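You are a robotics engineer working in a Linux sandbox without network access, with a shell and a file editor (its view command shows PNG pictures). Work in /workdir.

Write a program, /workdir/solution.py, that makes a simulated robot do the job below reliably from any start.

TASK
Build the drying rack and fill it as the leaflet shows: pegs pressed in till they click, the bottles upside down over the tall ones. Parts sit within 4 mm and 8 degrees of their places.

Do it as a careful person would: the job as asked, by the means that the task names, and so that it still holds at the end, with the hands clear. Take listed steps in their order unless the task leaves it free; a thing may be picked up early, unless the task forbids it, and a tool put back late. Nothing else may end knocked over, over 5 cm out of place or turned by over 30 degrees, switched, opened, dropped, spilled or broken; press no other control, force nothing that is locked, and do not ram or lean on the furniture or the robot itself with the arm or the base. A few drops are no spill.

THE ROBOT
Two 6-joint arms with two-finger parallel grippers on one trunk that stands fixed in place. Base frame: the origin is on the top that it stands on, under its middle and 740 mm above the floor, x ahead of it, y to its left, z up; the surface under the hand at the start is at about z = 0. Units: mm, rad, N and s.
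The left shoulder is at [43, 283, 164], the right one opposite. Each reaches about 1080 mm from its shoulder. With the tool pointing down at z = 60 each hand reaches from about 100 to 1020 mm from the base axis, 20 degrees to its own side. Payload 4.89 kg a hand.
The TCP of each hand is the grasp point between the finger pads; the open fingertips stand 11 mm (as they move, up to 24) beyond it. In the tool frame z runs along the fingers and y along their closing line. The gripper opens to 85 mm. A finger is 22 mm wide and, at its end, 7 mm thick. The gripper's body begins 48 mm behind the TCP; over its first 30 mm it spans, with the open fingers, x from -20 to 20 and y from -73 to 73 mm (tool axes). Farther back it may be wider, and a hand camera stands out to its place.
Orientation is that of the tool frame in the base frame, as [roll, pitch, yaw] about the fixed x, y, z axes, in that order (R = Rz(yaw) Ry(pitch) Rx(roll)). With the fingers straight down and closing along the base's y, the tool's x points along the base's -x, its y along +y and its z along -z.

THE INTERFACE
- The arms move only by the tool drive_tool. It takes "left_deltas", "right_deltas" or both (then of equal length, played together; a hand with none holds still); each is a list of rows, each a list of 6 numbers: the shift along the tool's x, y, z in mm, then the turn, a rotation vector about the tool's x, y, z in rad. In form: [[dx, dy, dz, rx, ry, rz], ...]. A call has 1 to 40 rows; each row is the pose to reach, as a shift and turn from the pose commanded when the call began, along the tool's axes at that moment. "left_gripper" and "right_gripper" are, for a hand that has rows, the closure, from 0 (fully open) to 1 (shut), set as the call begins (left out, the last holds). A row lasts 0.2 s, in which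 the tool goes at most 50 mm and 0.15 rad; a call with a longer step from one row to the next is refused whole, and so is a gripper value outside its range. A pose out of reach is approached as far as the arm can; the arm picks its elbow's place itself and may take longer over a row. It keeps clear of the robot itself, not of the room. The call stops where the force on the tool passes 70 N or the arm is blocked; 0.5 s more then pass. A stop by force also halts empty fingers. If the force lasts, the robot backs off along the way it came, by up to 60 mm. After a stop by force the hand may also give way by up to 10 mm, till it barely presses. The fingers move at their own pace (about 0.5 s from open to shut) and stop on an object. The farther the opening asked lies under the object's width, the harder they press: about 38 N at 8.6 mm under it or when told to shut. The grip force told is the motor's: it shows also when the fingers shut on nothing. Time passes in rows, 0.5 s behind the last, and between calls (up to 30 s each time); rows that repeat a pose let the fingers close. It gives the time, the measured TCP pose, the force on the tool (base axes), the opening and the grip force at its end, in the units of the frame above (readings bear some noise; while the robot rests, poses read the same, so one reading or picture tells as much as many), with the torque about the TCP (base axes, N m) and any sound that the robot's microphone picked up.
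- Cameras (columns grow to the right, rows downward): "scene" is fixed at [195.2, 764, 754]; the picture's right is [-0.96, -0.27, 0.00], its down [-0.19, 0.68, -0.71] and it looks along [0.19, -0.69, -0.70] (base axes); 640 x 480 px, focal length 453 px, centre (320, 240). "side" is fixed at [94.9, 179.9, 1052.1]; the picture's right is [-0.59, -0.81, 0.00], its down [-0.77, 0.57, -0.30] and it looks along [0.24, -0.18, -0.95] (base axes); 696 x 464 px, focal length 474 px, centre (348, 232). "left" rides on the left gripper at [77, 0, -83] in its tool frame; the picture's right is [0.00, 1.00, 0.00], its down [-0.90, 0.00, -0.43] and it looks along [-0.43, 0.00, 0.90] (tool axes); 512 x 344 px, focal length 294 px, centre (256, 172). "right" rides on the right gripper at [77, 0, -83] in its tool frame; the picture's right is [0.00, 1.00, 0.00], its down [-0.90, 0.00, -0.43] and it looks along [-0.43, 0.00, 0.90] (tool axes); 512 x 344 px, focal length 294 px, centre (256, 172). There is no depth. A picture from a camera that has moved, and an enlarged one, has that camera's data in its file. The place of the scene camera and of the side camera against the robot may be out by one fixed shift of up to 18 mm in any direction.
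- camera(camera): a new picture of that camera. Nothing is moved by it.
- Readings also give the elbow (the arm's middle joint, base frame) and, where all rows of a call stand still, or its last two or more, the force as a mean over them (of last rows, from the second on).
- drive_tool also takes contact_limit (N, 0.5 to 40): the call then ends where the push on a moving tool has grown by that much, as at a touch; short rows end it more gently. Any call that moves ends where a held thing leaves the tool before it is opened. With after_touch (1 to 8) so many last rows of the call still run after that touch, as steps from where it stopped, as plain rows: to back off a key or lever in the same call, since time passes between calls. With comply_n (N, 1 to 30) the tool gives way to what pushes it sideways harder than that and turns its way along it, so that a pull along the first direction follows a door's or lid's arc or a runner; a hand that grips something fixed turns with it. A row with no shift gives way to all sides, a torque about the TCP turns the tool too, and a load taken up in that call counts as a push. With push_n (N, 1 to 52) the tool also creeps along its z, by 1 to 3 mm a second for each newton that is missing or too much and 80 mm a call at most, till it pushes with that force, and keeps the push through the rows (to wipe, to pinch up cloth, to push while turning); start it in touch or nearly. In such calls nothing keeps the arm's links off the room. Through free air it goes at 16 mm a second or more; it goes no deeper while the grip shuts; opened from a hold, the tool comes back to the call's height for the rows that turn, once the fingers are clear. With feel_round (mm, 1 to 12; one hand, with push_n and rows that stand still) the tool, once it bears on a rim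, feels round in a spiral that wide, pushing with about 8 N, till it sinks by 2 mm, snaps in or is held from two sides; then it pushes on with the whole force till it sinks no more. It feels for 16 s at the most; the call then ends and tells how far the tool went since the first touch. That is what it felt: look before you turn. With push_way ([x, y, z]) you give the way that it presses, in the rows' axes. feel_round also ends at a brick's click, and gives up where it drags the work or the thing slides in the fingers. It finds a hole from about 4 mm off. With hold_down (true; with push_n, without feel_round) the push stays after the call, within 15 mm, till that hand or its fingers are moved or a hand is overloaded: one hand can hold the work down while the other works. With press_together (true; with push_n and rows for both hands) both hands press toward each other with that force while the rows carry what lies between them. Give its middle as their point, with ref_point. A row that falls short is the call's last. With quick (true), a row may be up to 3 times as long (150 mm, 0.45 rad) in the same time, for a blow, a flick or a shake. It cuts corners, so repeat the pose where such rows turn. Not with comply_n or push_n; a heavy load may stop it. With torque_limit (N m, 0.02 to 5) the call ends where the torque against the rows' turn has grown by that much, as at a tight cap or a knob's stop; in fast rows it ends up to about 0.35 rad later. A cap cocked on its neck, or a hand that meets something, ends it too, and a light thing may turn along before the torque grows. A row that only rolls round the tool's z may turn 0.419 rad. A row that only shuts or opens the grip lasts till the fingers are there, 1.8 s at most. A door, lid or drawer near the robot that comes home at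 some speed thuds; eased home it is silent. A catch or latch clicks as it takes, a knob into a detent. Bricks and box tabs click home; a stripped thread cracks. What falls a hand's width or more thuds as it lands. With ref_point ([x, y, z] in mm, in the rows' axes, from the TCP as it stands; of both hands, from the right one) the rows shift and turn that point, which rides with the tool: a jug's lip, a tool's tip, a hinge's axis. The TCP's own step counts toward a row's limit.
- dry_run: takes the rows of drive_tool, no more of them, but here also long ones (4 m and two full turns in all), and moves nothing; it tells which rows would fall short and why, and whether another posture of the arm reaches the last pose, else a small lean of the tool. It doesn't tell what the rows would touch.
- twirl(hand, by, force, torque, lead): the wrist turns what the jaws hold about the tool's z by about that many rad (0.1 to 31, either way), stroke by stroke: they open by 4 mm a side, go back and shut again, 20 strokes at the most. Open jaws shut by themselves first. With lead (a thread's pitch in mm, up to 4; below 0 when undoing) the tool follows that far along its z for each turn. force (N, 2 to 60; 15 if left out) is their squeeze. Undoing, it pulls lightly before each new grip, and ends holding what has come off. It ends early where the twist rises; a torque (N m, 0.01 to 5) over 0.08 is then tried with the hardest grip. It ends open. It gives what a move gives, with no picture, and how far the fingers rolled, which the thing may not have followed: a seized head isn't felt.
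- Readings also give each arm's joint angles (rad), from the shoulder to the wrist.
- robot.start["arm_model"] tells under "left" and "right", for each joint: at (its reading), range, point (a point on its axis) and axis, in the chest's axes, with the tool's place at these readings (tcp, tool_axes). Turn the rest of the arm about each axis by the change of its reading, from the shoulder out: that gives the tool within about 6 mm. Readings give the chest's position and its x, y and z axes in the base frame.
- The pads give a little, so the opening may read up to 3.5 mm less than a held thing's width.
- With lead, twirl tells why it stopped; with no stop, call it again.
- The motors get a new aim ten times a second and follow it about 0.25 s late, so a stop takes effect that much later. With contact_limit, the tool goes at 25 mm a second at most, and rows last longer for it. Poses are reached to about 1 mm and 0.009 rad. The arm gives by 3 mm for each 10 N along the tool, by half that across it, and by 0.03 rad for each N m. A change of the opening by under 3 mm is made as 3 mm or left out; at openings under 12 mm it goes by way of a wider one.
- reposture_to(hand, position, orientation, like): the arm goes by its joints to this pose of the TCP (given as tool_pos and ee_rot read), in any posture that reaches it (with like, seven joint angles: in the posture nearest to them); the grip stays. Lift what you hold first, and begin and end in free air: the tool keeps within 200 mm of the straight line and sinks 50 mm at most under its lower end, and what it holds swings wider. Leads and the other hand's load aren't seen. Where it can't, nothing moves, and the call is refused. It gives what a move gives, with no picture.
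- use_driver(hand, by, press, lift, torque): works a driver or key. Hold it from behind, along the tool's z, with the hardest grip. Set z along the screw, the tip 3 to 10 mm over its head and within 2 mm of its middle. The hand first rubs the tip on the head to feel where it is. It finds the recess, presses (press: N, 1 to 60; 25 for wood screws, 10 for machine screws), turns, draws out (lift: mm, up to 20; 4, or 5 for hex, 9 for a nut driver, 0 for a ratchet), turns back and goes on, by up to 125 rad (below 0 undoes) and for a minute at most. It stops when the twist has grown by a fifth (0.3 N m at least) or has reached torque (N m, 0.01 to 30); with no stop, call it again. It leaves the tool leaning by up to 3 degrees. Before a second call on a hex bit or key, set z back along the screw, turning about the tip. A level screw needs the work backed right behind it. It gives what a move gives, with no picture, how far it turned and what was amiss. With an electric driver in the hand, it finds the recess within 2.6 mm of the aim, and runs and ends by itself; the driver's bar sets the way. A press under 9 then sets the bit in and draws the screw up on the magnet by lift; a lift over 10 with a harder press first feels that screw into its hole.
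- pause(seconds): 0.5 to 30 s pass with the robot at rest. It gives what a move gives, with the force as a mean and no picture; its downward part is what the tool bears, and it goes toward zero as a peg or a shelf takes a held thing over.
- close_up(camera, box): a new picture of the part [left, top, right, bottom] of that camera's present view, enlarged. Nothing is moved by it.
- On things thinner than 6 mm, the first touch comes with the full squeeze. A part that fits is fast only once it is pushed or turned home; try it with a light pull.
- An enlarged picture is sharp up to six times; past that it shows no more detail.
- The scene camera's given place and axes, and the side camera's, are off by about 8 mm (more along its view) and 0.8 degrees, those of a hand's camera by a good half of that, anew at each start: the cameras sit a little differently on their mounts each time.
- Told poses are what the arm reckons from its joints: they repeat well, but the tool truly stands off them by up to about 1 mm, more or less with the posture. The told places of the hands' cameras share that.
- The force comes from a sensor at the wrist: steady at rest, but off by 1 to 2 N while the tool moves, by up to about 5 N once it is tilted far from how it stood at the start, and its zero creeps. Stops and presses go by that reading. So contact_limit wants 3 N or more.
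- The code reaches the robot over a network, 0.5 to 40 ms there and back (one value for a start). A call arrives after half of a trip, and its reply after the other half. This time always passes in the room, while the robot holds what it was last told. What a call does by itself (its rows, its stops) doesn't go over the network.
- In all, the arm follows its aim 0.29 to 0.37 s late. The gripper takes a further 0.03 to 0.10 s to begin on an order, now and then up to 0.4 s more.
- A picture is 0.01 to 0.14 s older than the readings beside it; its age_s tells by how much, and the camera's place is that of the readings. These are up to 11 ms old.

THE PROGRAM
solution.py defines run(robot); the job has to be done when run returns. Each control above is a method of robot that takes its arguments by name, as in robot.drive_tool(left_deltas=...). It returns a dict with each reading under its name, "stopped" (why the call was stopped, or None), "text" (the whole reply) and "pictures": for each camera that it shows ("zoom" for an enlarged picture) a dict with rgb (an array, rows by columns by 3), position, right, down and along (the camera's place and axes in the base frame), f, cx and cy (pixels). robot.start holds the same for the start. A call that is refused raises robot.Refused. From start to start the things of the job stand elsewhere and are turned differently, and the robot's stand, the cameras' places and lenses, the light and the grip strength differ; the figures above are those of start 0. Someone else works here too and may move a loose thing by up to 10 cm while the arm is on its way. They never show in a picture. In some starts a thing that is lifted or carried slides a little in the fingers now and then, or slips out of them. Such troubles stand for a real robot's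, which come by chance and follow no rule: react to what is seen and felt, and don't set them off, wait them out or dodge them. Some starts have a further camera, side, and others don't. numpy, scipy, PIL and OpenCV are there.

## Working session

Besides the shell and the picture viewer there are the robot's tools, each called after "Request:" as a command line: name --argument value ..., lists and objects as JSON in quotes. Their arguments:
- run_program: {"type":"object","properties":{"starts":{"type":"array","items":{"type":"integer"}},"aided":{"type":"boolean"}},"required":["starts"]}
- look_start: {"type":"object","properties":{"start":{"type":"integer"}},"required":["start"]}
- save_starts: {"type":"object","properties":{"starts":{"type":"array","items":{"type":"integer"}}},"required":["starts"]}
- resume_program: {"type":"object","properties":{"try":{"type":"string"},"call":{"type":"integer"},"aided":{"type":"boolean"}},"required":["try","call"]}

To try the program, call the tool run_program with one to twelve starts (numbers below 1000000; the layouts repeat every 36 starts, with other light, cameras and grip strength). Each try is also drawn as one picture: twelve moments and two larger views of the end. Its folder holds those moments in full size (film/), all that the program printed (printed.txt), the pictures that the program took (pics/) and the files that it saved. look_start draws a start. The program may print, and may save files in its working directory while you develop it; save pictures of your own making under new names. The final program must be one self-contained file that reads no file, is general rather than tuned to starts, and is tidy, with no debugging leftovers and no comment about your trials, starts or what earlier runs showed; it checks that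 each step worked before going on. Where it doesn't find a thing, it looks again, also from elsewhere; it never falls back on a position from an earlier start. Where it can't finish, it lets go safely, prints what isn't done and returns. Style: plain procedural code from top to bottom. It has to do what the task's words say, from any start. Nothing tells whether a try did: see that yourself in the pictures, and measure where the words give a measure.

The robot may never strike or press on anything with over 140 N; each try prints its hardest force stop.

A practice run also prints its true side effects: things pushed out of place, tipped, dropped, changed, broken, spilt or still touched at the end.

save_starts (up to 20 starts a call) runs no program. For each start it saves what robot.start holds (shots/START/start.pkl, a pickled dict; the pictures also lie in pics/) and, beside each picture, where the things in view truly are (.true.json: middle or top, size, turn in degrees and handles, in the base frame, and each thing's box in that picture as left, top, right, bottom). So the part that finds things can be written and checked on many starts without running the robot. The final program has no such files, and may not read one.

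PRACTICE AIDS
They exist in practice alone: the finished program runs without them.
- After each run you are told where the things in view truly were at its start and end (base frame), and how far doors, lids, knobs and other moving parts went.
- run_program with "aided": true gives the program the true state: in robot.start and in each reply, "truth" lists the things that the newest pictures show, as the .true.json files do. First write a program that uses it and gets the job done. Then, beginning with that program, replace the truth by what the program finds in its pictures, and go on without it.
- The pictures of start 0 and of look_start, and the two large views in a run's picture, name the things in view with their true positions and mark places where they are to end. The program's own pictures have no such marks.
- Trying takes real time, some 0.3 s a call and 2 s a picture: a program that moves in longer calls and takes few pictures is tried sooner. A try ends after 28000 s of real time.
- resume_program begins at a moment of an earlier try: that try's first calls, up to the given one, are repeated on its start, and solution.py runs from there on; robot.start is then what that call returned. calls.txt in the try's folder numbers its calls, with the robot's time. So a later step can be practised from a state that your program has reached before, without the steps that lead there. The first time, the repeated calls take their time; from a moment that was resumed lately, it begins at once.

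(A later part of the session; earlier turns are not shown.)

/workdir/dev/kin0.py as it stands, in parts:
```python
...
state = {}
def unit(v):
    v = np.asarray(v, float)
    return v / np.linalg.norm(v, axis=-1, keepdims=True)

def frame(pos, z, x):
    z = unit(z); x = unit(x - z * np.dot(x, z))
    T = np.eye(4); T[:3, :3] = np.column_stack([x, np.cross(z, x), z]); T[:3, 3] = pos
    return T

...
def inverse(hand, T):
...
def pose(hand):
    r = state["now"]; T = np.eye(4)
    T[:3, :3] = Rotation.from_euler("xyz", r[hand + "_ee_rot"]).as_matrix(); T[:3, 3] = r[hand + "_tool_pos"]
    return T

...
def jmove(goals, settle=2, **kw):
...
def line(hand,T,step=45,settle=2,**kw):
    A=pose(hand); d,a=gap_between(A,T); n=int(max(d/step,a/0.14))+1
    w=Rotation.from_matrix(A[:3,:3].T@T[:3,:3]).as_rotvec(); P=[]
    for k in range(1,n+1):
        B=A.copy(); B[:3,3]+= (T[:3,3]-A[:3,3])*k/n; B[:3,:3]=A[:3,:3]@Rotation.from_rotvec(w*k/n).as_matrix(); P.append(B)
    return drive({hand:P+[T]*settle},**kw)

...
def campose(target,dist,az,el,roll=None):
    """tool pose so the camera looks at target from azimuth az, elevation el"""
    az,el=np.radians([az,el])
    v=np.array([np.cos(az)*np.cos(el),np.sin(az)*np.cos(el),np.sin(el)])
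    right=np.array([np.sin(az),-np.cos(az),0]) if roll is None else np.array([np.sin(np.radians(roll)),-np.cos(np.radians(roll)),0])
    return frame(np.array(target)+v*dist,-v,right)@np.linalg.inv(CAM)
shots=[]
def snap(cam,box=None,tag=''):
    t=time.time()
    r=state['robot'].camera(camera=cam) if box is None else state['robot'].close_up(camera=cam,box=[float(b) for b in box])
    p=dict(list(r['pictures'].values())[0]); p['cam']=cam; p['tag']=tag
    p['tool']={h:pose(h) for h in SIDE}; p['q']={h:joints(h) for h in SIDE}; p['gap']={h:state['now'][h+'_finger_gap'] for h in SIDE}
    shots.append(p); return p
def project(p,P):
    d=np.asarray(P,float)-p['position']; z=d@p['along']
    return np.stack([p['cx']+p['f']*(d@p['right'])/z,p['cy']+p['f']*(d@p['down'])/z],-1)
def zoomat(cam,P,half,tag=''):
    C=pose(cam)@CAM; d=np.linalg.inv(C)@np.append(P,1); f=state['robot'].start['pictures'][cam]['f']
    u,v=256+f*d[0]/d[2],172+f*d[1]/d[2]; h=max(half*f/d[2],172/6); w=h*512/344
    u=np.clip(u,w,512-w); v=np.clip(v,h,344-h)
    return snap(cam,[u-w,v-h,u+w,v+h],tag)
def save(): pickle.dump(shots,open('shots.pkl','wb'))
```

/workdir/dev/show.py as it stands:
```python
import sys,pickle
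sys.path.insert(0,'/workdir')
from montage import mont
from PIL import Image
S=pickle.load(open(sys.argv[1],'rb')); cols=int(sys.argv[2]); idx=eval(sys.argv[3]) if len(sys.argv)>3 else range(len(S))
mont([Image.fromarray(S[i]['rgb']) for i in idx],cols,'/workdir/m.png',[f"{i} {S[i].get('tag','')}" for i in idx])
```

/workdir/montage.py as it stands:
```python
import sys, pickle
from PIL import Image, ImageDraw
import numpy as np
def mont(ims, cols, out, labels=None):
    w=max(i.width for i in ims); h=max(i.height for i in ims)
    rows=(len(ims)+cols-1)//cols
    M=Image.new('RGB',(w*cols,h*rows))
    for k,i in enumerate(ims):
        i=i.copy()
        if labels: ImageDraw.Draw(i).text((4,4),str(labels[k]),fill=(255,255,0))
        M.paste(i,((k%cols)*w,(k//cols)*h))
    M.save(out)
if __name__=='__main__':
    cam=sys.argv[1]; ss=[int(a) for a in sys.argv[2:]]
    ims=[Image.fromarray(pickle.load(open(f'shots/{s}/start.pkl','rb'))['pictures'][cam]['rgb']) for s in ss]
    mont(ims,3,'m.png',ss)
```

View /workdir/m.png

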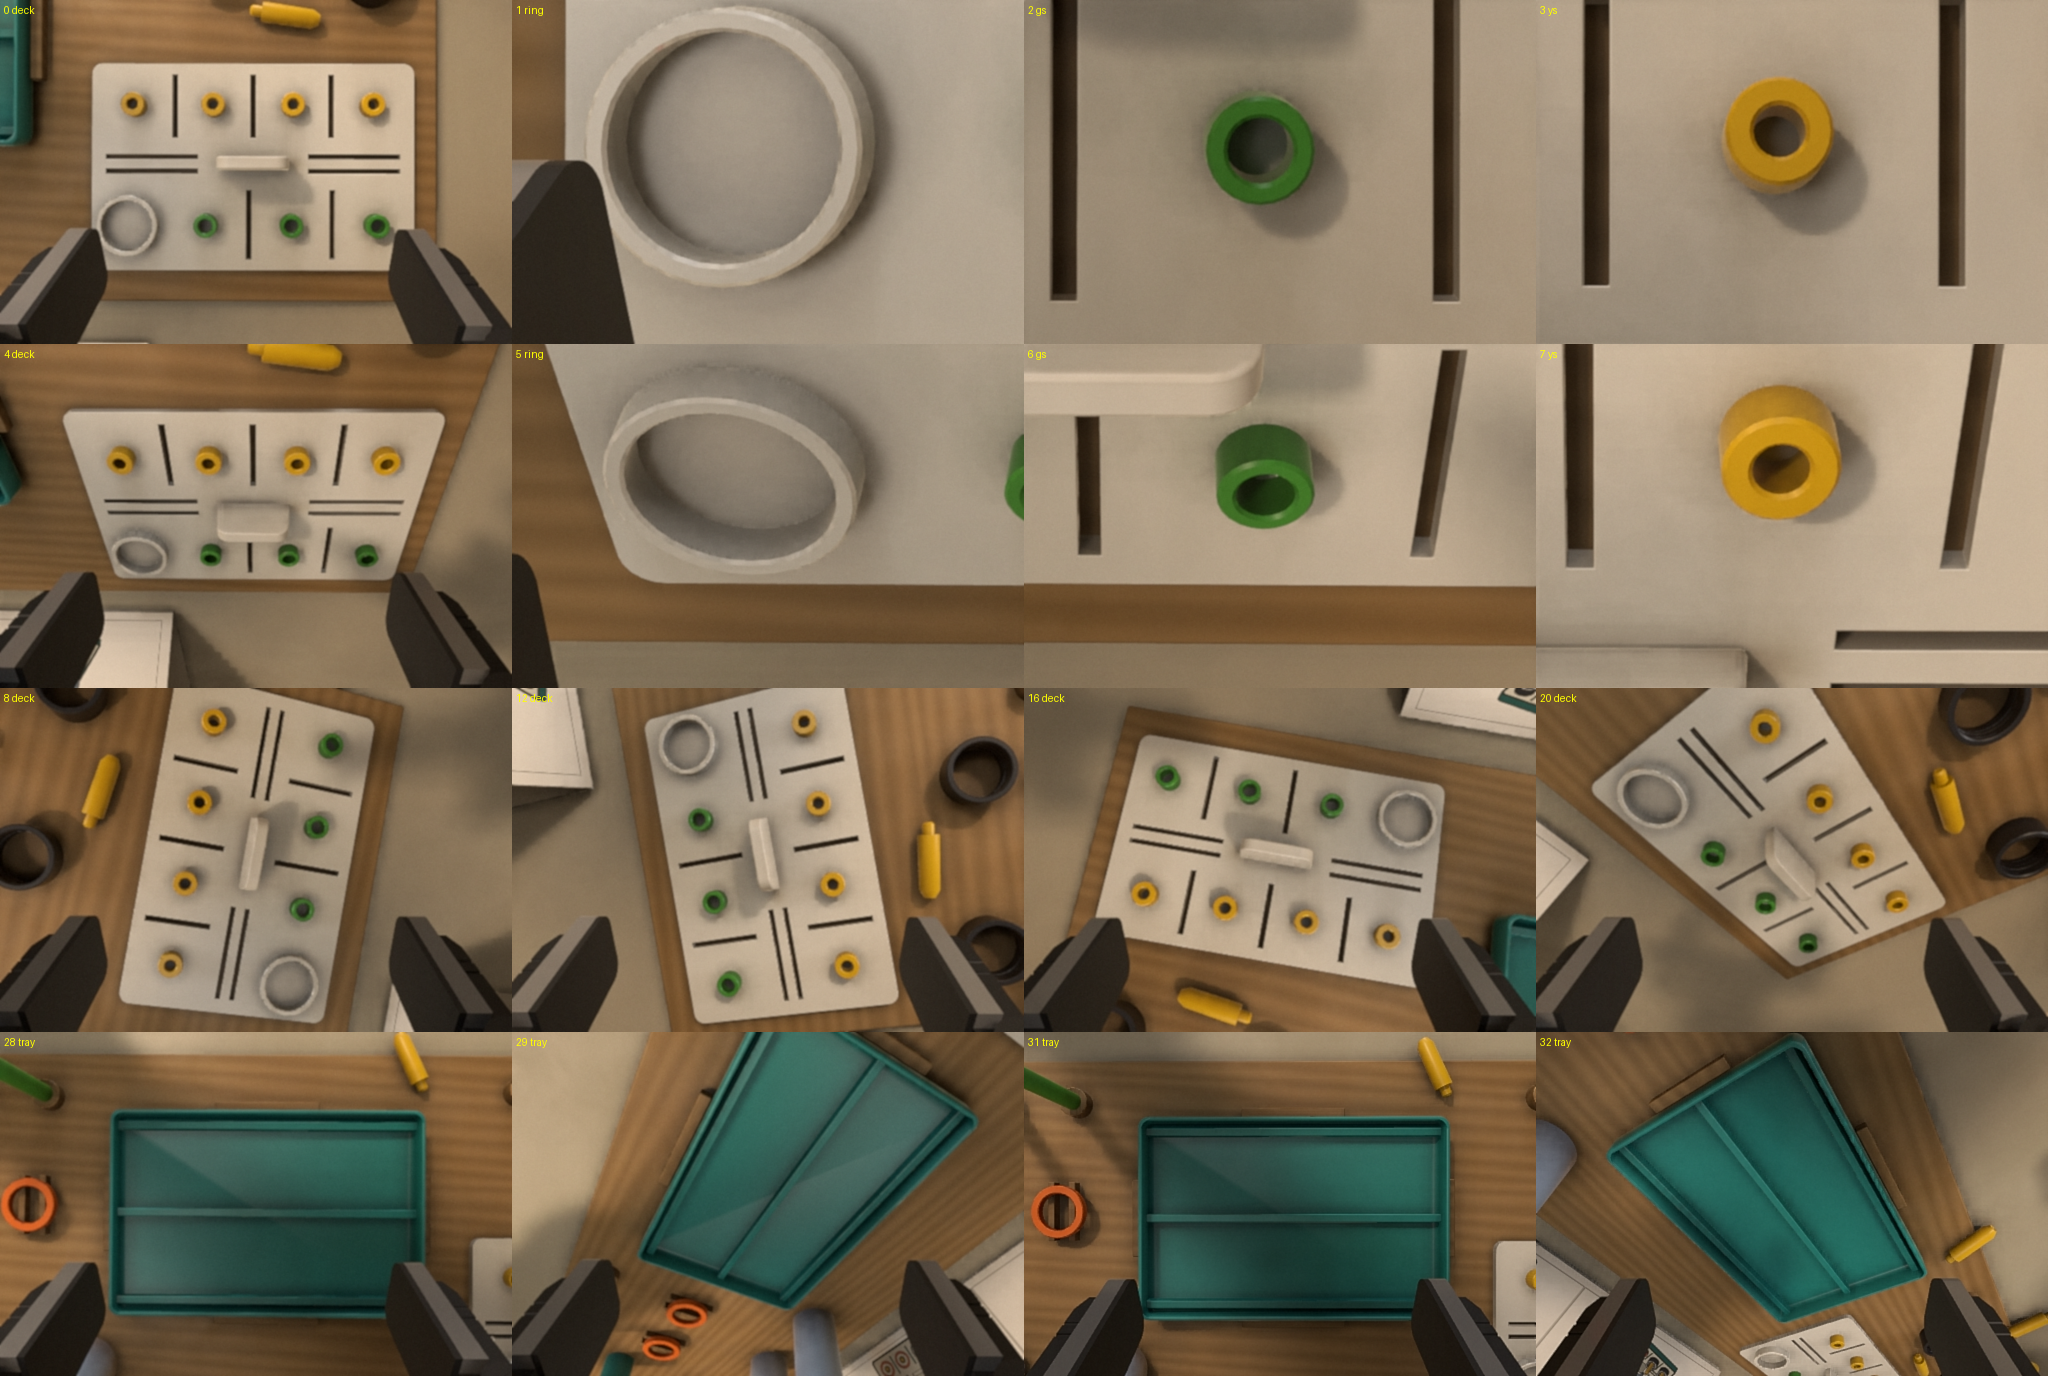

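```bash
cd /workdir/dev; cat > ba1.py <<'E'
from kin0 import *
from scipy.optimize import least_squares
S=[p for p in pickle.load(open('../runs/004_start8/shots.pkl','rb'))]
nom=np.array([[370,250+y,17] for y in (81,27,-27,-81)]+[[450,250+y,17] for y in (82,25,-32)],float)
def cam(p,x):
    q=dict(p); R=np.column_stack([p['right'],p['down'],p['along']])
    q['position']=p['position']+R@x[:3]; R=R@Rotation.from_rotvec(x[3:6]).as_matrix()
    q['right'],q['down'],q['along']=R.T; return q
obs=[]
for p in S:
    if p['tag'] not in('deck',): continue
    im=p['rgb'].astype(np.float32)+3
    for i,P in enumerate(nom):
        u,v=project(p,P); r=int(p['f']*16/np.linalg.norm(P-p['position']))
        u,v=int(u),int(v)
        if u<r or v<r or u>511-r or v>343-r: continue
        c=cv2.resize(im[v-r:v+r,u-r:u+r],None,fx=4,fy=4,interpolation=cv2.INTER_CUBIC)
        w=np.median(c.reshape(-1,3),0); c=c/w
        s=(c[...,0]+c[...,1])/2-c[...,2] if i<4 else c[...,1]-(c[...,0]+c[...,2])/2
        sat=(c.max(2)-c.min(2))/c.max(2)
        m=(sat>0.5*np.percentile(sat,95)).astype(np.uint8)
        cs=max(cv2.findContours(m,cv2.RETR_EXTERNAL,cv2.CHAIN_APPROX_NONE)[0],key=cv2.contourArea)
        M=cv2.moments(cv2.convexHull(cs))
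        obs.append((p,i,np.array([u-r+(M['m10']/M['m00']+.5)/4,v-r+(M['m01']/M['m00']+.5)/4])))
def res(x):
    P=x[6:].reshape(-1,3)
    return np.concatenate([(project(cam(p,x),P[i])-uv)*270/p['f'] for p,i,uv in obs])
r=least_squares(res,np.r_[np.zeros(6),nom.ravel()],loss='soft_l1',f_scale=.3)
np.set_printoptions(precision=3,suppress=True,linewidth=150)
print(r.x[:6]); print(r.x[6:].reshape(-1,3)); print(np.std(r.fun)); 
k=0
for (p,i,uv),e in zip(obs,r.fun.reshape(-1,2)):
    print([id(a) for a in S].index(id(p)),i,e,end=' ; ' if i<6 else '\n')
np.save('cal8L.npy',r.x[:6])
for p in S[:28:4]:
    R=np.column_stack([p['right'],p['down'],p['along']]); C=np.eye(4); C[:3,:3]=R; C[:3,3]=p['position']
    d=np.linalg.inv(p['tool']['left'])@C; print(d[:3,3],d[:3,2],p['f'],p['cx'],p['cy'])
E
python3 ba1.py
```

```text
[ 4.835  5.609 -5.309  0.001 -0.006 -0.001]
[[366.819 333.734  16.211]
 [366.754 278.172  15.701]
 [366.704 222.299  15.586]
 [366.658 166.707  16.226]
 [451.378 336.836  15.726]
 [451.578 277.124  15.389]
 [451.504 217.02   15.444]]
0.1783479302240232
0 0 [ 0.052 -0.079] ; 0 1 [0.069 0.133] ; 0 2 [0.178 0.145] ; 0 3 [ 0.179 -0.064] ; 0 4 [-0.191 -0.22 ] ; 0 5 [ 0.011 -0.059] ; 0 6 [ 0.181 -0.1  ]
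4 0 [0.029 0.046] ; 4 1 [ 0.038 -0.017] ; 4 2 [-0.163 -0.164] ; 4 3 [-0.26  -0.033] ; 4 4 [-0.031  0.215] ; 4 5 [ 0.062 -0.008] ; 4 6 [-0.029  0.033]
8 0 [-0.177 -0.07 ] ; 8 1 [-0.238  0.128] ; 8 2 [-0.139 -0.001] ; 8 3 [ 0.176 -0.218] ; 8 4 [ 0.054 -0.558] ; 8 5 [-0.111  0.006] ; 8 6 [-0.136 -0.04 ]
12 0 [-0.387 -0.294] ; 12 1 [-0.172 -0.082] ; 12 2 [-0.193 -0.007] ; 12 3 [-0.286 -0.153] ; 12 4 [-0.149 -0.386] ; 12 5 [-0.09  -0.095] ; 12 6 [-0.25  -0.117]
16 0 [0.347 0.209] ; 16 1 [0.224 0.29 ] ; 16 2 [-0.014  0.287] ; 16 3 [-0.179  0.116] ; 16 4 [0.071 0.146] ; 16 5 [0.083 0.195] ; 16 6 [0.072 0.264]
20 0 [-0.025  0.46 ] ; 20 1 [0.09  0.361] ; 20 2 [0.011 0.109] ; 20 3 [ 0.118 -0.139] ; 20 4 [-0.01   0.031] ; 20 5 [-0.044  0.086] ; 20 6 [-0.177  0.125]
24 0 [ 0.131 -0.207] ; 24 1 [ 0.165 -0.127] ; 24 2 [0.136 0.1  ] ; 24 3 [0.12  0.265] ; 24 4 [ 0.212 -0.155] ; 24 5 [0.329 0.002] ; 24 6 [ 0.135 -0.122]
[ 78.377  -1.013 -82.139] [-0.43  -0.001  0.903] 386.2 257.4 172.3
[ 78.244  -1.083 -82.001] [-0.429 -0.001  0.903] 387.0 254.7 171.3
[ 78.308  -1.087 -81.899] [-0.431 -0.001  0.902] 387.2 257.7 171.1
[ 78.229  -1.136 -82.309] [-0.429  0.     0.903] 386.9 256.3 171.8
[ 78.784  -1.207 -82.096] [-0.43   0.001  0.903] 387.5 256.2 173.1
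[ 78.518  -1.059 -81.761] [-0.43  -0.     0.903] 386.6 256.8 172.6
[ 78.261  -1.002 -81.786] [-0.432 -0.     0.902] 386.7 255.1 172.0
```

```bash
cd /workdir/dev; cat >> ba1.py <<'E'
def proj2(p,P,k,fs):
    d=P-p['position']; n=np.array([d@p['right'],d@p['down']])/(d@p['along'])
    return np.array([p['cx'],p['cy']])+p['f']*fs*n*(1+k*(n@n))
for usef in (0,1):
  def res2(x):
    P=x[8:].reshape(-1,3)
    return np.concatenate([(proj2(cam(p,x),P[i],x[6],1+usef*x[7])-uv)*270/p['f'] for p,i,uv in obs])
  r=least_squares(res2,np.r_[np.zeros(8),nom.ravel()],loss='soft_l1',f_scale=.3)
  print(r.x[:8]); print(r.x[8:].reshape(-1,3)); print(np.std(r.fun)); 
print([ (round(p['f']),p['age_s']) for p in S[:8]])
E
python3 ba1.py | tail -22; python3 -c "
import pickle
for s in range(0,36,3):
    d=pickle.load(open(f'../shots/{s}/start.pkl','rb'))
    import numpy as np
    print(s,[(d['pictures'][h]['f'],np.round(d['pictures'][h]['position']-d[h+'_tool_pos'],1),d['pictures'][h]['along']) for h in ('left','right')])
"
```

```text
[ 78.784  -1.207 -82.096] [-0.43   0.001  0.903] 387.5 256.2 173.1
[ 78.518  -1.059 -81.761] [-0.43  -0.     0.903] 386.6 256.8 172.6
[ 78.261  -1.002 -81.786] [-0.432 -0.     0.902] 386.7 255.1 172.0
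[  4.891   5.755  -5.238   0.001  -0.006  -0.001   0.019 -12.435]
[[366.959 333.544  16.206]
 [366.804 278.16   15.708]
 [366.733 222.34   15.586]
 [366.738 166.927  16.205]
 [451.292 336.591  15.756]
 [451.555 277.084  15.372]
 [451.452 217.034  15.426]]
0.17810581932062966
[ 4.792  5.583 -6.193  0.001 -0.006 -0.001  0.016  0.021]
[[367.654 332.335  15.738]
 [367.499 277.694  15.539]
 [367.444 222.765  15.455]
 [367.487 168.095  15.742]
 [450.698 335.206  15.377]
 [450.822 276.619  15.283]
 [450.751 217.623  15.321]]
0.16860498813056035
[(386, 0.028), (1764, 0.024), (1761, 0.034), (1764, 0.031), (387, 0.017), (1761, 0.037), (1761, 0.033), (1761, 0.02)]
0 [(293.9, array([-77.5,  -1. ,  82.6]), array([ 0.4302, -0.0012, -0.9028])), (293.9, array([-77.1,   0.7,  82.7]), array([ 0.4302, -0.0012, -0.9028]))]
3 [(293.9, array([-77.1,  -1. ,  82.5]), array([ 4.298e-01, -5.000e-04, -9.030e-01])), (293.9, array([-78.1,   0.4,  82.5]), array([ 4.302e-01, -2.000e-04, -9.027e-01]))]
6 [(293.9, array([-77.3,  -1. ,  82.3]), array([ 4.307e-01,  4.000e-04, -9.025e-01])), (293.9, array([-77. ,   0.6,  82.6]), array([ 0.4311, -0.002 , -0.9023]))]
9 [(293.9, array([-77.4,  -1.5,  82.3]), array([ 4.327e-01,  6.000e-04, -9.015e-01])), (293.9, array([-77.2,   0.4,  82.8]), array([ 0.4316,  0.002 , -0.902 ]))]
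12 [(293.9, array([-77.4,  -1. ,  82.6]), array([ 4.331e-01, -2.000e-04, -9.013e-01])), (293.9, array([-77.3,   0.5,  82.6]), array([ 4.315e-01,  6.000e-04, -9.021e-01]))]
15 [(293.9, array([-77.1,  -0.8,  82.4]), array([ 4.285e-01, -6.000e-04, -9.035e-01])), (293.9, array([-77.1,   0.5,  82.6]), array([ 4.292e-01,  7.000e-04, -9.032e-01]))]
18 [(293.9, array([-77.4,  -1.1,  82.3]), array([ 4.311e-01, -3.000e-04, -9.023e-01])), (293.9, array([-77.2,   0.5,  82.6]), array([ 4.308e-01, -3.000e-04, -9.024e-01]))]
21 [(293.9, array([-77.1,  -1. ,  82.5]), array([ 4.309e-01, -1.000e-04, -9.025e-01])), (293.9, array([-77.2,   0.3,  82.6]), array([ 0.4296,  0.0015, -0.903 ]))]
24 [(293.9, array([-77. ,  -1.3,  82.7]), array([ 4.313e-01, -5.000e-04, -9.023e-01])), (293.9, array([-76.8,   0.4,  81.9]), array([ 4.317e-01, -5.000e-04, -9.020e-01]))]
27 [(293.9, array([-77.3,  -1.1,  82.5]), array([ 4.300e-01, -2.000e-04, -9.028e-01])), (293.9, array([-77.4,   0.5,  82.7]), array([ 0.4292, -0.0013, -0.9032]))]
30 [(293.9, array([-77.3,  -1.4,  82.2]), array([ 0.4309,  0.0011, -0.9024])), (293.9, array([-77.2,   0.6,  82.8]), array([ 4.314e-01,  9.000e-04, -9.021e-01]))]
33 [(293.9, array([-77.2,  -1.2,  82.5]), array([ 0.4293,  0.0035, -0.9031])), (293.9, array([-77.1,   0.6,  82.7]), array([ 0.4309,  0.0031, -0.9024]))]
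```

```bash
cd /workdir/dev; cat > rect.py <<'E'
from kin0 import *
def cam(p,x):
    q=dict(p); R=np.column_stack([p['right'],p['down'],p['along']])
    q['position']=p['position']+R@x[:3]; R=R@Rotation.from_rotvec(x[3:6]).as_matrix()
    q['right'],q['down'],q['along']=R.T; return q
def rectify(p,c,a,b,ha,hb,res=0.25,grid=10):
    """plane through c with axes a (right), b (up)"""
    u=np.arange(-ha,ha+1e-6,res); v=np.arange(hb,-hb-1e-6,-res)
    P=np.array(c)+u[None,:,None]*np.array(a)+v[:,None,None]*np.array(b)
    uv=(project(p,P)-0.5).astype(np.float32)
    im=cv2.remap(p['rgb'],uv[...,0],uv[...,1],cv2.INTER_CUBIC)
    if grid:
        for g in np.arange(-(ha//grid)*grid,ha+1,grid):
            for h in np.arange(-(hb//grid)*grid,hb+1,grid):
                cv2.circle(im,(int(round((g+ha)/res)),int(round((hb-h)/res))),1,(255,0,0) if g%(5*grid) or h%(5*grid) else (0,0,255),-1)
    return im
E
python3 - <<'E'
from rect import *
S=pickle.load(open('../runs/004_start8/shots.pkl','rb')); x=np.load('cal8L.npy')
np.set_printoptions(precision=2,suppress=True,linewidth=150)
def edges(p,A,B,n=400):
    P=np.linspace(A,B,n); uv=(project(p,P)-.5).astype(np.float32)
    g=cv2.remap(p['rgb'].astype(np.float32),uv[None,:,0],uv[None,:,1],cv2.INTER_CUBIC)[0]
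    from scipy.ndimage import gaussian_filter1d as gf
    from scipy.signal import find_peaks
    d=np.linalg.norm(gf(g,2,axis=0,order=1),axis=1); k=find_peaks(d,prominence=d.max()*.12)[0]
    return P[k]
p=cam(S[0],x)
print(edges(p,[395,120,12],[395,380,12],2000)[:,1]-250)
print(edges(p,[320,310,12],[500,310,12],2000)[:,0]-410)
print(edges(p,[410,120,42],[410,380,42],2000)[:,1]-250)
print(edges(p,[390,260,42],[430,260,42],400)[:,0]-410)
print(edges(p,[435,120,12],[435,380,12],2000)[:,1]-250)
for z in (18,20,22):
  print(z)
  for i in (1,5): 
    p=cam(S[i],x); print('ring',edges(p,[451,130,z],[451,200,z],1000)[:,1]-250, edges(p,[420,165,z],[485,165,z],1000)[:,0]-410)
  for i in (2,6): 
    p=cam(S[i],x); print('gs',edges(p,[451.5,265,z],[451.5,290,z],400)[:,1]-250, edges(p,[438,277,z],[465,277,z],400)[:,0]-410)
  for i in (3,7): 
    p=cam(S[i],x); print('ys',edges(p,[366.7,265,z],[366.7,290,z],400)[:,1]-250, edges(p,[354,278,z],[380,278,z],400)[:,0]-410)
for z in (24,28):
  for i in (28,29,30):
    p=cam(S[i],x); print('tray',z,edges(p,[280,-170,z],[280,110,z],2000)[:,1], edges(p,[210,0,z],[420,0,z],2000)[:,0])
E
```

```text
[-114.78  114.65  116.47  129.61]
[-73.52  -8.87  -6.08   1.76   4.55  73.61]
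[-101.91  -22.83   20.75   23.35   26.73  102.56  104.25  115.82  117.38]
[-9.97 -6.57 -4.86  0.85  2.56  6.37]
[-114.78 -102.95  -97.22  -85.    -76.41   -4.62   -1.63   54.56   57.29  114.78  129.61]
18
ring [-112.15 -109.42 -108.93 -106.69 -105.78 -102.76 -100.66  -69.97  -67.73  -66.89  -64.99  -61.84] [18.78 20.41 23.34 58.8  62.31 71.23]
ring [-110.96 -108.93 -108.51 -106.34 -105.36  -98.28  -70.04  -67.52  -66.61  -65.14  -63.24] [12.41 13.97 20.93 22.17 24.44 51.64 59.64 61.08 63.22 65.96]
gs [16.44 17.76 18.57 21.2  21.83 25.21 30.85 31.92 32.61 34.61 35.11 37.68] [31.86 33.21 33.95 35.98 38.15 45.12 46.54 47.35 49.79 53.24]
gs [18.88 22.27 32.54 34.67 35.3 ] [34.7  38.15 39.3  48.1  51.41]
ys [19.64 23.33 23.96 27.34 31.85 32.54 35.61 37.12 39.06] [-51.7  -48.25 -47.46 -45.7  -39.64 -35.93 -34.04]
ys [20.01 20.7  23.77 24.34 29.41 32.04 35.86] [-55.67 -50.85 -49.81 -46.62 -42.25 -38.6  -34.3 ]
20
ring [-119.37 -111.31 -108.16 -105.92 -105.01 -101.92 -100.03  -69.34  -67.1   -66.33  -64.5 ] [18.65 23.08 58.47 70.71]
ring [-109.84 -105.36 -104.3   -96.25  -69.41  -66.75  -65.98  -65.07  -63.1 ] [12.28 18.98 20.35 22.43 47.02 49.49 53.59 57.43 58.8  61.08 63.74]
gs [18.51 21.08 21.77 23.96 25.21 30.54 31.73 32.36 34.36 34.86 37.56] [29.22 33.01 33.75 35.71 36.26 44.78 46.2  46.95 49.45 53.24]
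gs [18.82 21.45 31.92 32.73 35.11 39.5 ] [32.67 36.05 37.2  46.   49.25]
ys [19.51 23.15 23.77 26.78 31.6  35.43] [-51.31 -47.85 -47.07 -45.31 -39.32 -35.67 -33.71]
ys [19.89 23.46 24.15 27.59 31.85 35.68] [-52.03 -51.05 -47.79 -45.31 -43.75 -39.9  -35.6 ]
22
ring [-118.46 -110.47 -107.25 -105.08 -104.16 -101.15  -98.91  -68.78  -66.61  -65.77  -64.01] [18.52 19.5  22.95 58.08 70.19]
ring [-108.65 -104.09 -103.04  -68.92  -66.26  -65.28  -62.61] [10.72 13.9  17.09 18.26 20.48 47.22 55.29 56.72 58.86 61.4 ]
gs [18.38 21.02 21.64 24.21 30.23 31.48 34.11 34.61 37.49] [29.08 31.38 32.06 32.8  33.48 35.44 36.05 37.81 44.44 45.86 46.61 49.05 53.04]
gs [19.14 21.64 22.52 30.85 34.49] [30.71 34.02 35.11 43.83 47.08]
ys [17.44 19.45 23.08 23.71 26.47 31.35 32.04 35.11 35.55 36.74] [-50.85 -47.46 -46.68 -44.92 -38.99 -35.34 -33.52]
ys [19.89 23.52 24.27 26.28 31.17 35.24] [-53.2  -52.22 -48.96 -46.75 -45.05 -41.21 -40.17 -36.97]
tray 24 [-161.6  -153.61 -139.6  -137.08 -127.84  -89.88  -88.48  -85.82  -39.73   -4.02   26.24   86.61   89.41   97.53   99.91] [214.31 230.49 236.05 237.84 241.94 244.88 250.97 257.06 259.06 264.   317.78 323.14 383.76 385.54 390.48 395.94 399.72]
tray 24 [-120.14   94.17] [221.03 224.08 232.69 239.83 241.1  244.77 248.66 254.23 257.9  312.32 314.63 319.99 376.3  380.4  387.12 394.37 396.99 399.3 ]
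tray 24 [-169.72 -136.8  -128.12   88.15   90.53] [210.84 227.44 230.8  234.37 235.95 242.36 245.82 250.13 255.38 261.48 311.48 314.74 316.31 321.78 375.46 380.19 382.5  388.69 396.26 399.72 414.22]
tray 28 [-159.35 -138.2  -135.68 -126.58  -89.04  -57.94  -29.79    0.61   25.54   59.85   74.7    87.59   95.71   98.23] [215.46 218.4  237.21 238.89 242.99 245.82 251.81 257.9  259.9  265.26 317.78 323.14 382.81 384.49 389.43 394.79 398.46]
tray 28 [-134.56   95.43] [232.48 235.95 239.52 240.89 242.15 244.67 248.03 253.7  258.32 310.64 312.95 320.41 373.57 377.45 379.66 384.18 386.91 393.95]
tray 28 [-168.32 -135.4  -126.72   88.99] [212.1  227.96 229.64 234.79 236.37 242.57 245.93 250.24 255.59 259.58 307.7  314.   315.58 320.94 329.02 378.5  380.82 387.01 394.37 397.73]
```

```bash
cd /workdir/dev; cat > pix.py <<'E'
from kin0 import *
from PIL import Image, ImageDraw
sys_path=None
def P(s,c): return pickle.load(open(f'/workdir/shots/{s}/start.pkl','rb'))['pictures'][c]
def ray(p,u,v): return unit(p['along']+p['right']*(u-p['cx'])/p['f']+p['down']*(v-p['cy'])/p['f'])
def onz(p,u,v,z=0):
    d=ray(p,u,v); return p['position']+d*(z-p['position'][2])/d[2]
def onplane(p,u,v,ax,val):
    d=ray(p,u,v); return p['position']+d*(val-p['position'][ax])/d[ax]
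def tri(obs):
    A=np.zeros((3,3));b=np.zeros(3)
    for p,u,v in obs:
        d=ray(p,u,v); M=np.eye(3)-np.outer(d,d); A+=M; b+=M@p['position']
    return np.linalg.solve(A,b)
E
python3 - <<'E'
from pix import *
np.set_printoptions(precision=0,suppress=True)
p3=P(3,'side'); p7=P(7,'side'); p5=P(5,'side'); p1=P(1,'side'); p2=P(2,'side'); p8=P(8,'side'); p0=P(0,'side')
print('pole on y=0 from 3:',[onplane(p3,u,v-464,1,0) for u,v in [(238,720),(160,540),(150,485),(175,510),(260,712),(215,725),(243,738)]])
print('pole from 5:',[onplane(p5,u-1392,v-464,1,0) for u,v in [(1490,690),(1392,530),(1420,705),(1490,745)]])
s3=P(3,'scene'); print('pole from 3 scene',[onplane(s3,u,v-480,1,0) for u,v in [(120,700),(10,490),(160,690),(68,718),(132,745)]])
s11=P(11,'scene'); print('pole from 11 scene',[onplane(s11,u-1280,v-1440,1,0) for u,v in [(1440,1765),(1290,1520),(1474,1748),(1385,1790),(1447,1810)]])
print('bracket tip from 7',[onz(p7,u-696,v-928,105) for u,v in [(1010,1308),(1042,1310),(1003,1355),(1060,1355)]])
print('table 1',[onz(p1,u-696,v) for u,v in [(1165,70),(1358,342)]], 'leaflet bottom',[onz(p1,u-696,v) for u,v in [(895,240),(1058,180)]])
print('table 4',[onz(P(4,'scene'),u-640,v-480) for u,v in [(1195,630),(1190,917),(698,760),(815,545)]],'leaflet',[onz(P(4,'scene'),u-640,v-480) for u,v in [(918,615),(1055,645)]])
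print('leaflet 7',[onz(p7,u-696,v-928) for u,v in [(908,1107),(1120,1087)]], 'board',[onz(p7,u-696,v-928,6) for u,v in [(813,1130),(813,1290),(1225,1087),(1250,1238)]])
print('leaflet 8',[onz(p8,u-1392,v-928) for u,v in [(1616,1186),(1732,1037)]], 'board',[onz(p8,u-1392,v-928,6) for u,v in [(1564,1305),(1805,1372),(1888,1018)]])
print('leaflet 5',[onz(p5,u-1392,v-464) for u,v in [(1752,633),(1858,738)]],[onplane(p5,u-1392,v-464,1,y) for u,v,y in [(1822,502,140),(1962,582,-195)]])
print('leaflet 2',[onz(p2,u-1392,v) for u,v in [(1557,168),(1770,133)]], 'board',[onz(p2,u-1392,v,6) for u,v in [(1483,196),(1493,358),(1872,124),(1932,268)]])
print('shelf 3',[onplane(p3,u,v-464,0,x) for x in (600,650,700) for u,v in [(490,660),(372,465)]])
E
```

```text
pole on y=0 from 3: [array([-33.,  -0.,  69.]), array([-174.,    0.,  758.]), array([-172.,    0.,  905.]), array([-121.,    0.,  830.]), array([48.,  0., 70.]), array([-114.,    0.,   82.]), array([-25.,   0., -18.])]
pole from 5: [array([ -7.,   0., 116.]), array([-56.,   0., 376.]), array([-105.,    0.,  116.]), array([-33.,   0.,  12.])]
pole from 3 scene [array([-17.,   0., 139.]), array([-84.,   0., 558.]), array([ 60.,   0., 129.]), array([-113.,    0.,  141.]), array([-18.,  -0.,  21.])]
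pole from 11 scene [array([19.,  0., 81.]), array([-107.,   -0.,  624.]), array([98.,  0., 69.]), array([-94.,   0., 103.]), array([ 13.,   0., -45.])]
bracket tip from 7 [array([ 82.,  23., 105.]), array([ 73., -29., 105.]), array([ 11.,  41., 105.]), array([  1., -49., 105.])]
table 1 [array([ 759., -640.,    0.]), array([ -66., -635.,    0.])] leaflet bottom [array([550., 194.,   0.]), array([ 549., -219.,    0.])]
table 4 [array([ 729., -504.,   -0.]), array([ -82., -509.,    0.]), array([-87., 746.,   0.]), array([723., 810.,   0.])] leaflet [array([533., 350.,   0.]), array([546., -93.,   0.])]
leaflet 7 [array([493., 192.,   0.]), array([ 487., -234.,    0.])] board [array([464., 379.,   6.]), array([156., 380.,   6.]), array([ 460., -442.,    6.]), array([ 157., -428.,    6.])]
leaflet 8 [array([543., 161.,   0.]), array([ 500., -275.,    0.])] board [array([513., 373.,   6.]), array([202., 369.,   6.]), array([ 214., -428.,    6.])]
leaflet 5 [array([521., 184.,   0.]), array([ 544., -210.,    0.])] [array([644., 140., 285.]), array([ 705., -195.,  252.])]
leaflet 2 [array([580., 294.,   0.]), array([ 571., -141.,    0.])] board [array([546., 440.,   6.]), array([229., 441.,   6.]), array([ 546., -348.,    6.]), array([ 232., -376.,    6.])]
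shelf 3 [array([ 600., -490.,  398.]), array([600., 192., 767.]), array([ 650., -440.,  350.]), array([650., 273., 735.]), array([ 700., -390.,  301.]), array([700., 353., 703.])]
```

```bash
cd /workdir/dev; cat > e2.py <<'E'
def run(robot):
    state.update(robot=robot, now=robot.start)
    D=lambda p: frame(p,-Z,-X)
    def view(h,t,dist,az,el,roll,half,tag):
        T=campose(t,dist,az,el,roll); q=inverse(h,T)
        if not np.all(np.isfinite(q)) or q[2]>2.8 or abs(q[5])>3 or T[2,3]<20: print('skip',tag,q); return
        jmove({h:T},settle=3)
        if half: zoomat(h,t,half,tag)
        else: snap(h,None,tag)
    jmove({'left':D([450,420,330]),'right':D([450,-420,330])})
    deck=np.array([410,250,12.])
    for d,az,el,roll in ((270,180,90,None),(450,180,90,None),(250,180,50,None),(420,180,55,None),(300,180,80,100),(300,180,80,260),(270,235,50,None),(270,125,50,None)):
        view('left',deck,d,az,el,roll,120,'deckL')
    for az,el in ((180,90),(180,50),(270,55),(220,50)):
        view('left',[270,292,15],220,az,el,None,25,'collar'); zoomat('left',[277,356,12],25,'ypeg'); zoomat('left',[220,260,12],40,'stand')
    view('left',[600,-20,130],450,170,45,None,0,'leaf')
    view('left',[600,-20,130],450,130,45,None,0,'leaf')
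    view('left',[0,0,120],450,30,60,120,0,'pole')
    jmove({'left':D([450,420,330])})
    for d,az,el,roll in ((270,240,70,None),(450,180,90,None),(300,270,50,None),(300,180,80,260)):
        view('right',deck,d,az,el,roll,120,'deckR') if 0 else None
    tray=np.array([310,-30,20.])
    for d,az,el,roll in ((300,180,90,None),(450,180,90,None),(290,240,50,None),(300,180,80,260),(300,180,80,100),(300,200,50,None)):
        view('right',tray,d,az,el,roll,130,'trayR')
    for az,el in ((180,88),(270,55),(220,50)):
        view('right',[400,-300,60],330,az,el,None,0,'right'); zoomat('right',[473,-353,62],65,'bottle'); zoomat('right',[382,-355,70],70,'brush'); zoomat('right',[315,-275,17],25,'seal'); zoomat('right',[230,-190,50],50,'gpeg')
    for az,el in ((180,88),(180,50),(270,55)):
        view('right',[483,-496,21],260,az,el,None,65,'lying')
    view('right',[600,-20,130],450,230,45,None,0,'leaf')
    view('right',[0,0,120],450,-30,60,240,0,'pole')
    jmove({'right':D([450,-420,330])})
    # gripper from the side
    jmove({'left':frame([400,130,260],-Z,-Y)})
    T=campose([400,130,330],330,270,20); jmove({'right':T},settle=3)
    for g in (0,0.5,0.85,1):
        line('left',pose('left'),left_gripper=g,settle=3); snap('right',None,'side%.0f'%state['now']['left_finger_gap']); print(g,state['now']['left_finger_gap'])
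    jmove({'left':frame([400,130,260],-Z,-X)},settle=3)
    for g in (0,0.25,0.5,0.7,0.85,1):
        line('left',pose('left'),left_gripper=g,settle=3); zoomat('right',[400,130,300],90,'front%.0f'%state['now']['left_finger_gap']); snap('left',None,'own'); print(g,state['now']['left_finger_gap'])
    save()
E
cat kin0.py e2.py > ../solution.py; python3 -c "
from kin0 import *
T=campose([400,130,330],330,270,20); print(T,inverse('right',T))
for h,a in (('left',([0,0,120],450,30,60,120)),('right',([0,0,120],450,-30,60,240)),('left',([600,-20,130],450,170,45,None)),('left',([600,-20,130],450,130,45,None)),('left',([270,292,15],220,180,50,None)),('left',([270,292,15],220,270,55,None))):
    T=campose(*a); print(T[:3,3],T[:3,2],inverse(h,T))
"
```

```text
[[-1.30966071e-16 -1.00000000e+00  1.28796113e-16  4.00000000e+02]
 [-7.12946083e-01  1.83697020e-16  7.01133381e-01 -6.70076459e+01]
 [-7.01133381e-01 -2.48337614e-34 -7.12946083e-01  4.37679393e+02]
 [ 0.00000000e+00  0.00000000e+00  0.00000000e+00  1.00000000e+00]] [ 0.14022037 -0.30551827  1.80667403  1.63774557  0.80341635 -1.37534709]
[164.97339821  56.21284483 416.14184895] [-0.60595123  0.14684652 -0.78175402] [ 0.72067165 -0.03299318  1.41322129  0.7652534   1.27706491 -0.54139833]
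[164.97339821 -56.21284483 416.14184895] [-0.60595123 -0.14684652 -0.78175402] [ 0.72067165 -0.03299318  1.41322129  0.7652534   1.27706491 -0.54139833]
[385.41521662  17.83708696 395.70251472] [ 0.32906229 -0.05802256 -0.94246036] [ 0.71028997 -0.11352214  1.66300972  1.84539851  1.74220966  0.51012037]
[459.9397298  146.91733019 395.70251472] [ 0.21478016 -0.25596502 -0.94246036] [ 0.20990706 -0.24587057  1.76398257  1.79064056  1.36372657 -0.63423509]
[223.93270734 292.         122.49202376] [ 2.50726278e-01 -3.07051133e-17 -9.67996110e-01] [-0.06040507 -1.1828272   2.73593286  1.80610885  1.55565982 -0.05847635]
[270.         255.47655447 126.09801327] [ 3.03845467e-17  1.65405768e-01 -9.86164827e-01] [ 0.29753322 -0.46401991  2.49587568  1.98272424  1.72960123  1.87225694]
```

Request:
run_program --starts '[24]'

```text
start 24: the program ran to its end; ended at 127 s after 110 calls; force stops 0; side effects: none; picture: runs/005_start24/film.png
truly, at the start (base frame, mm): white peg deck middle [410.0, 250.0, 24.0], turned -90.0 degrees; small blue bottle middle [451.0, -223.0, 62.0], turned -92.0 degrees; small blue bottle middle [483.0, -496.0, 21.0], turned 174.0 degrees; small blue bottle middle [473.0, -353.0, 62.0], turned 160.0 degrees; black collar middle [270.0, 292.0, 15.0], turned -74.0 degrees; orange seal middle [315.0, -200.0, 17.0], turned -90.0 degrees; black collar middle [188.0, 190.0, 14.0], turned 88.0 degrees; orange seal middle [315.0, -275.0, 17.0], turned -90.0 degrees; teal brush holder middle [144.0, -278.0, 16.0], turned 86.0 degrees; pink neck brush middle [382.0, -355.0, 70.0], turned -90.0 degrees; tall green peg middle [230.0, -190.0, 51.0], turned -90.0 degrees; tall green peg middle [230.0, -245.0, 51.0], turned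 -90.0 degrees; tall green peg middle [230.0, -300.0, 51.0], turned -90.0 degrees; short yellow peg middle [177.0, 295.0, 8.0], turned -43.0 degrees; short yellow peg middle [246.0, 235.0, 12.0], turned -142.0 degrees; short yellow peg middle [277.0, 356.0, 12.0], turned -56.0 degrees
truly, at the end (base frame, mm): white peg deck middle [410.0, 250.0, 24.0], turned -90.0 degrees; small blue bottle middle [451.0, -223.0, 62.0], turned -92.0 degrees; small blue bottle middle [483.0, -496.0, 21.0], turned 174.0 degrees; small blue bottle middle [473.0, -353.0, 62.0], turned 160.0 degrees; black collar middle [270.0, 292.0, 15.0], turned -74.0 degrees; orange seal middle [315.0, -200.0, 17.0], turned -90.0 degrees; black collar middle [188.0, 190.0, 14.0], turned 88.0 degrees; orange seal middle [315.0, -275.0, 17.0], turned -90.0 degrees; teal brush holder middle [144.0, -278.0, 16.0], turned 86.0 degrees; pink neck brush middle [382.0, -355.0, 70.0], turned -90.0 degrees; tall green peg middle [230.0, -190.0, 51.0], turned -90.0 degrees; tall green peg middle [230.0, -245.0, 51.0], turned -90.0 degrees; tall green peg middle [230.0, -300.0, 51.0], turned -90.0 degrees; short yellow peg middle [177.0, 295.0, 8.0], turned -43.0 degrees; short yellow peg middle [246.0, 235.0, 12.0], turned -142.0 degrees; short yellow peg middle [277.0, 356.0, 12.0], turned -56.0 degrees
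off left 16.208696367801398 0.17358519035874856 time: 32.3
left_tool_pos: [232.4, 292.2, 136.3]
left_ee_rot: [-3.135, 0.08, -3.138]
left_contact_force: [0.4, 0.4, 1.0]
left_moment: [-0.02, 0.08, 0.0]
left_finger_gap: 85.1
left_grip_force: 0.0
left_joint angles: [-0.052, -0.937, 0.0, 2.627, 1.768, 1.559, -0.049]
left_elbow: [-282.0, 394.8, 415.1]
left hand out of reach, approached as far as the arm can: row 5 (row 5: the arm would meet the robot's body; short by 6.0 mm and 0.052 rad)
right_tool_pos: [450.0, -419.9, 330.0]
right_ee_rot: [3.142, 0.0, -3.142]
right_contact_force: [0.8, 0.5, 0.4]
right_moment: [-0.08, 0.12, -0.02]
right_finger_gap: 85.1
right_grip_force: 0.1
right_joint angles: [-0.351, -0.3, 0.0, 1.866, 1.566, 1.571, -0.351]
right_elbow: [-55.9, -370.1, 570.0]
left joints allow a turn about the tool's z of: [1.047, -1.222]
chest position: [-0.2, -0.0, 164.0]
chest axes: [[1.0, 0.0001, 0.0], [-0.0001, 1.0, 0.0], [0.0, 0.0, 1.0]]
0 85.1
0.5 42.4
0.85 13.1
1 0.0
0 85.1
0.25 64.0
0.5 41.9
0.7 25.3
0.85 13.1
1 0.0
```

```bash
cd /workdir; python3 -c "
import pickle
S=pickle.load(open('runs/005_start24/shots.pkl','rb')); print([(i,s['tag']) for i,s in enumerate(S)])"; python3 dev/show.py runs/005_start24/shots.pkl 4 "[8,9,10,14,15,16,20,22,34,35,36,37,38,45,46,47]"
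```

```text
[(0, 'deckL'), (1, 'deckL'), (2, 'deckL'), (3, 'deckL'), (4, 'deckL'), (5, 'deckL'), (6, 'deckL'), (7, 'deckL'), (8, 'collar'), (9, 'ypeg'), (10, 'stand'), (11, 'collar'), (12, 'ypeg'), (13, 'stand'), (14, 'collar'), (15, 'ypeg'), (16, 'stand'), (17, 'collar'), (18, 'ypeg'), (19, 'stand'), (20, 'leaf'), (21, 'leaf'), (22, 'pole'), (23, 'trayR'), (24, 'trayR'), (25, 'trayR'), (26, 'trayR'), (27, 'trayR'), (28, 'trayR'), (29, 'right'), (30, 'bottle'), (31, 'brush'), (32, 'seal'), (33, 'gpeg'), (34, 'right'), (35, 'bottle'), (36, 'brush'), (37, 'seal'), (38, 'gpeg'), (39, 'right'), (40, 'bottle'), (41, 'brush'), (42, 'seal'), (43, 'gpeg'), (44, 'lying'), (45, 'lying'), (46, 'lying'), (47, 'leaf'), (48, 'pole'), (49, 'side85'), (50, 'side42'), (51, 'side13'), (52, 'side0'), (53, 'front85'), (54, 'own'), (55, 'front64'), (56, 'own'), (57, 'front42'), (58, 'own'), (59, 'front25'), (60, 'own'), (61, 'front13'), (62, 'own'), (63, 'front0'), (64, 'own')]
```

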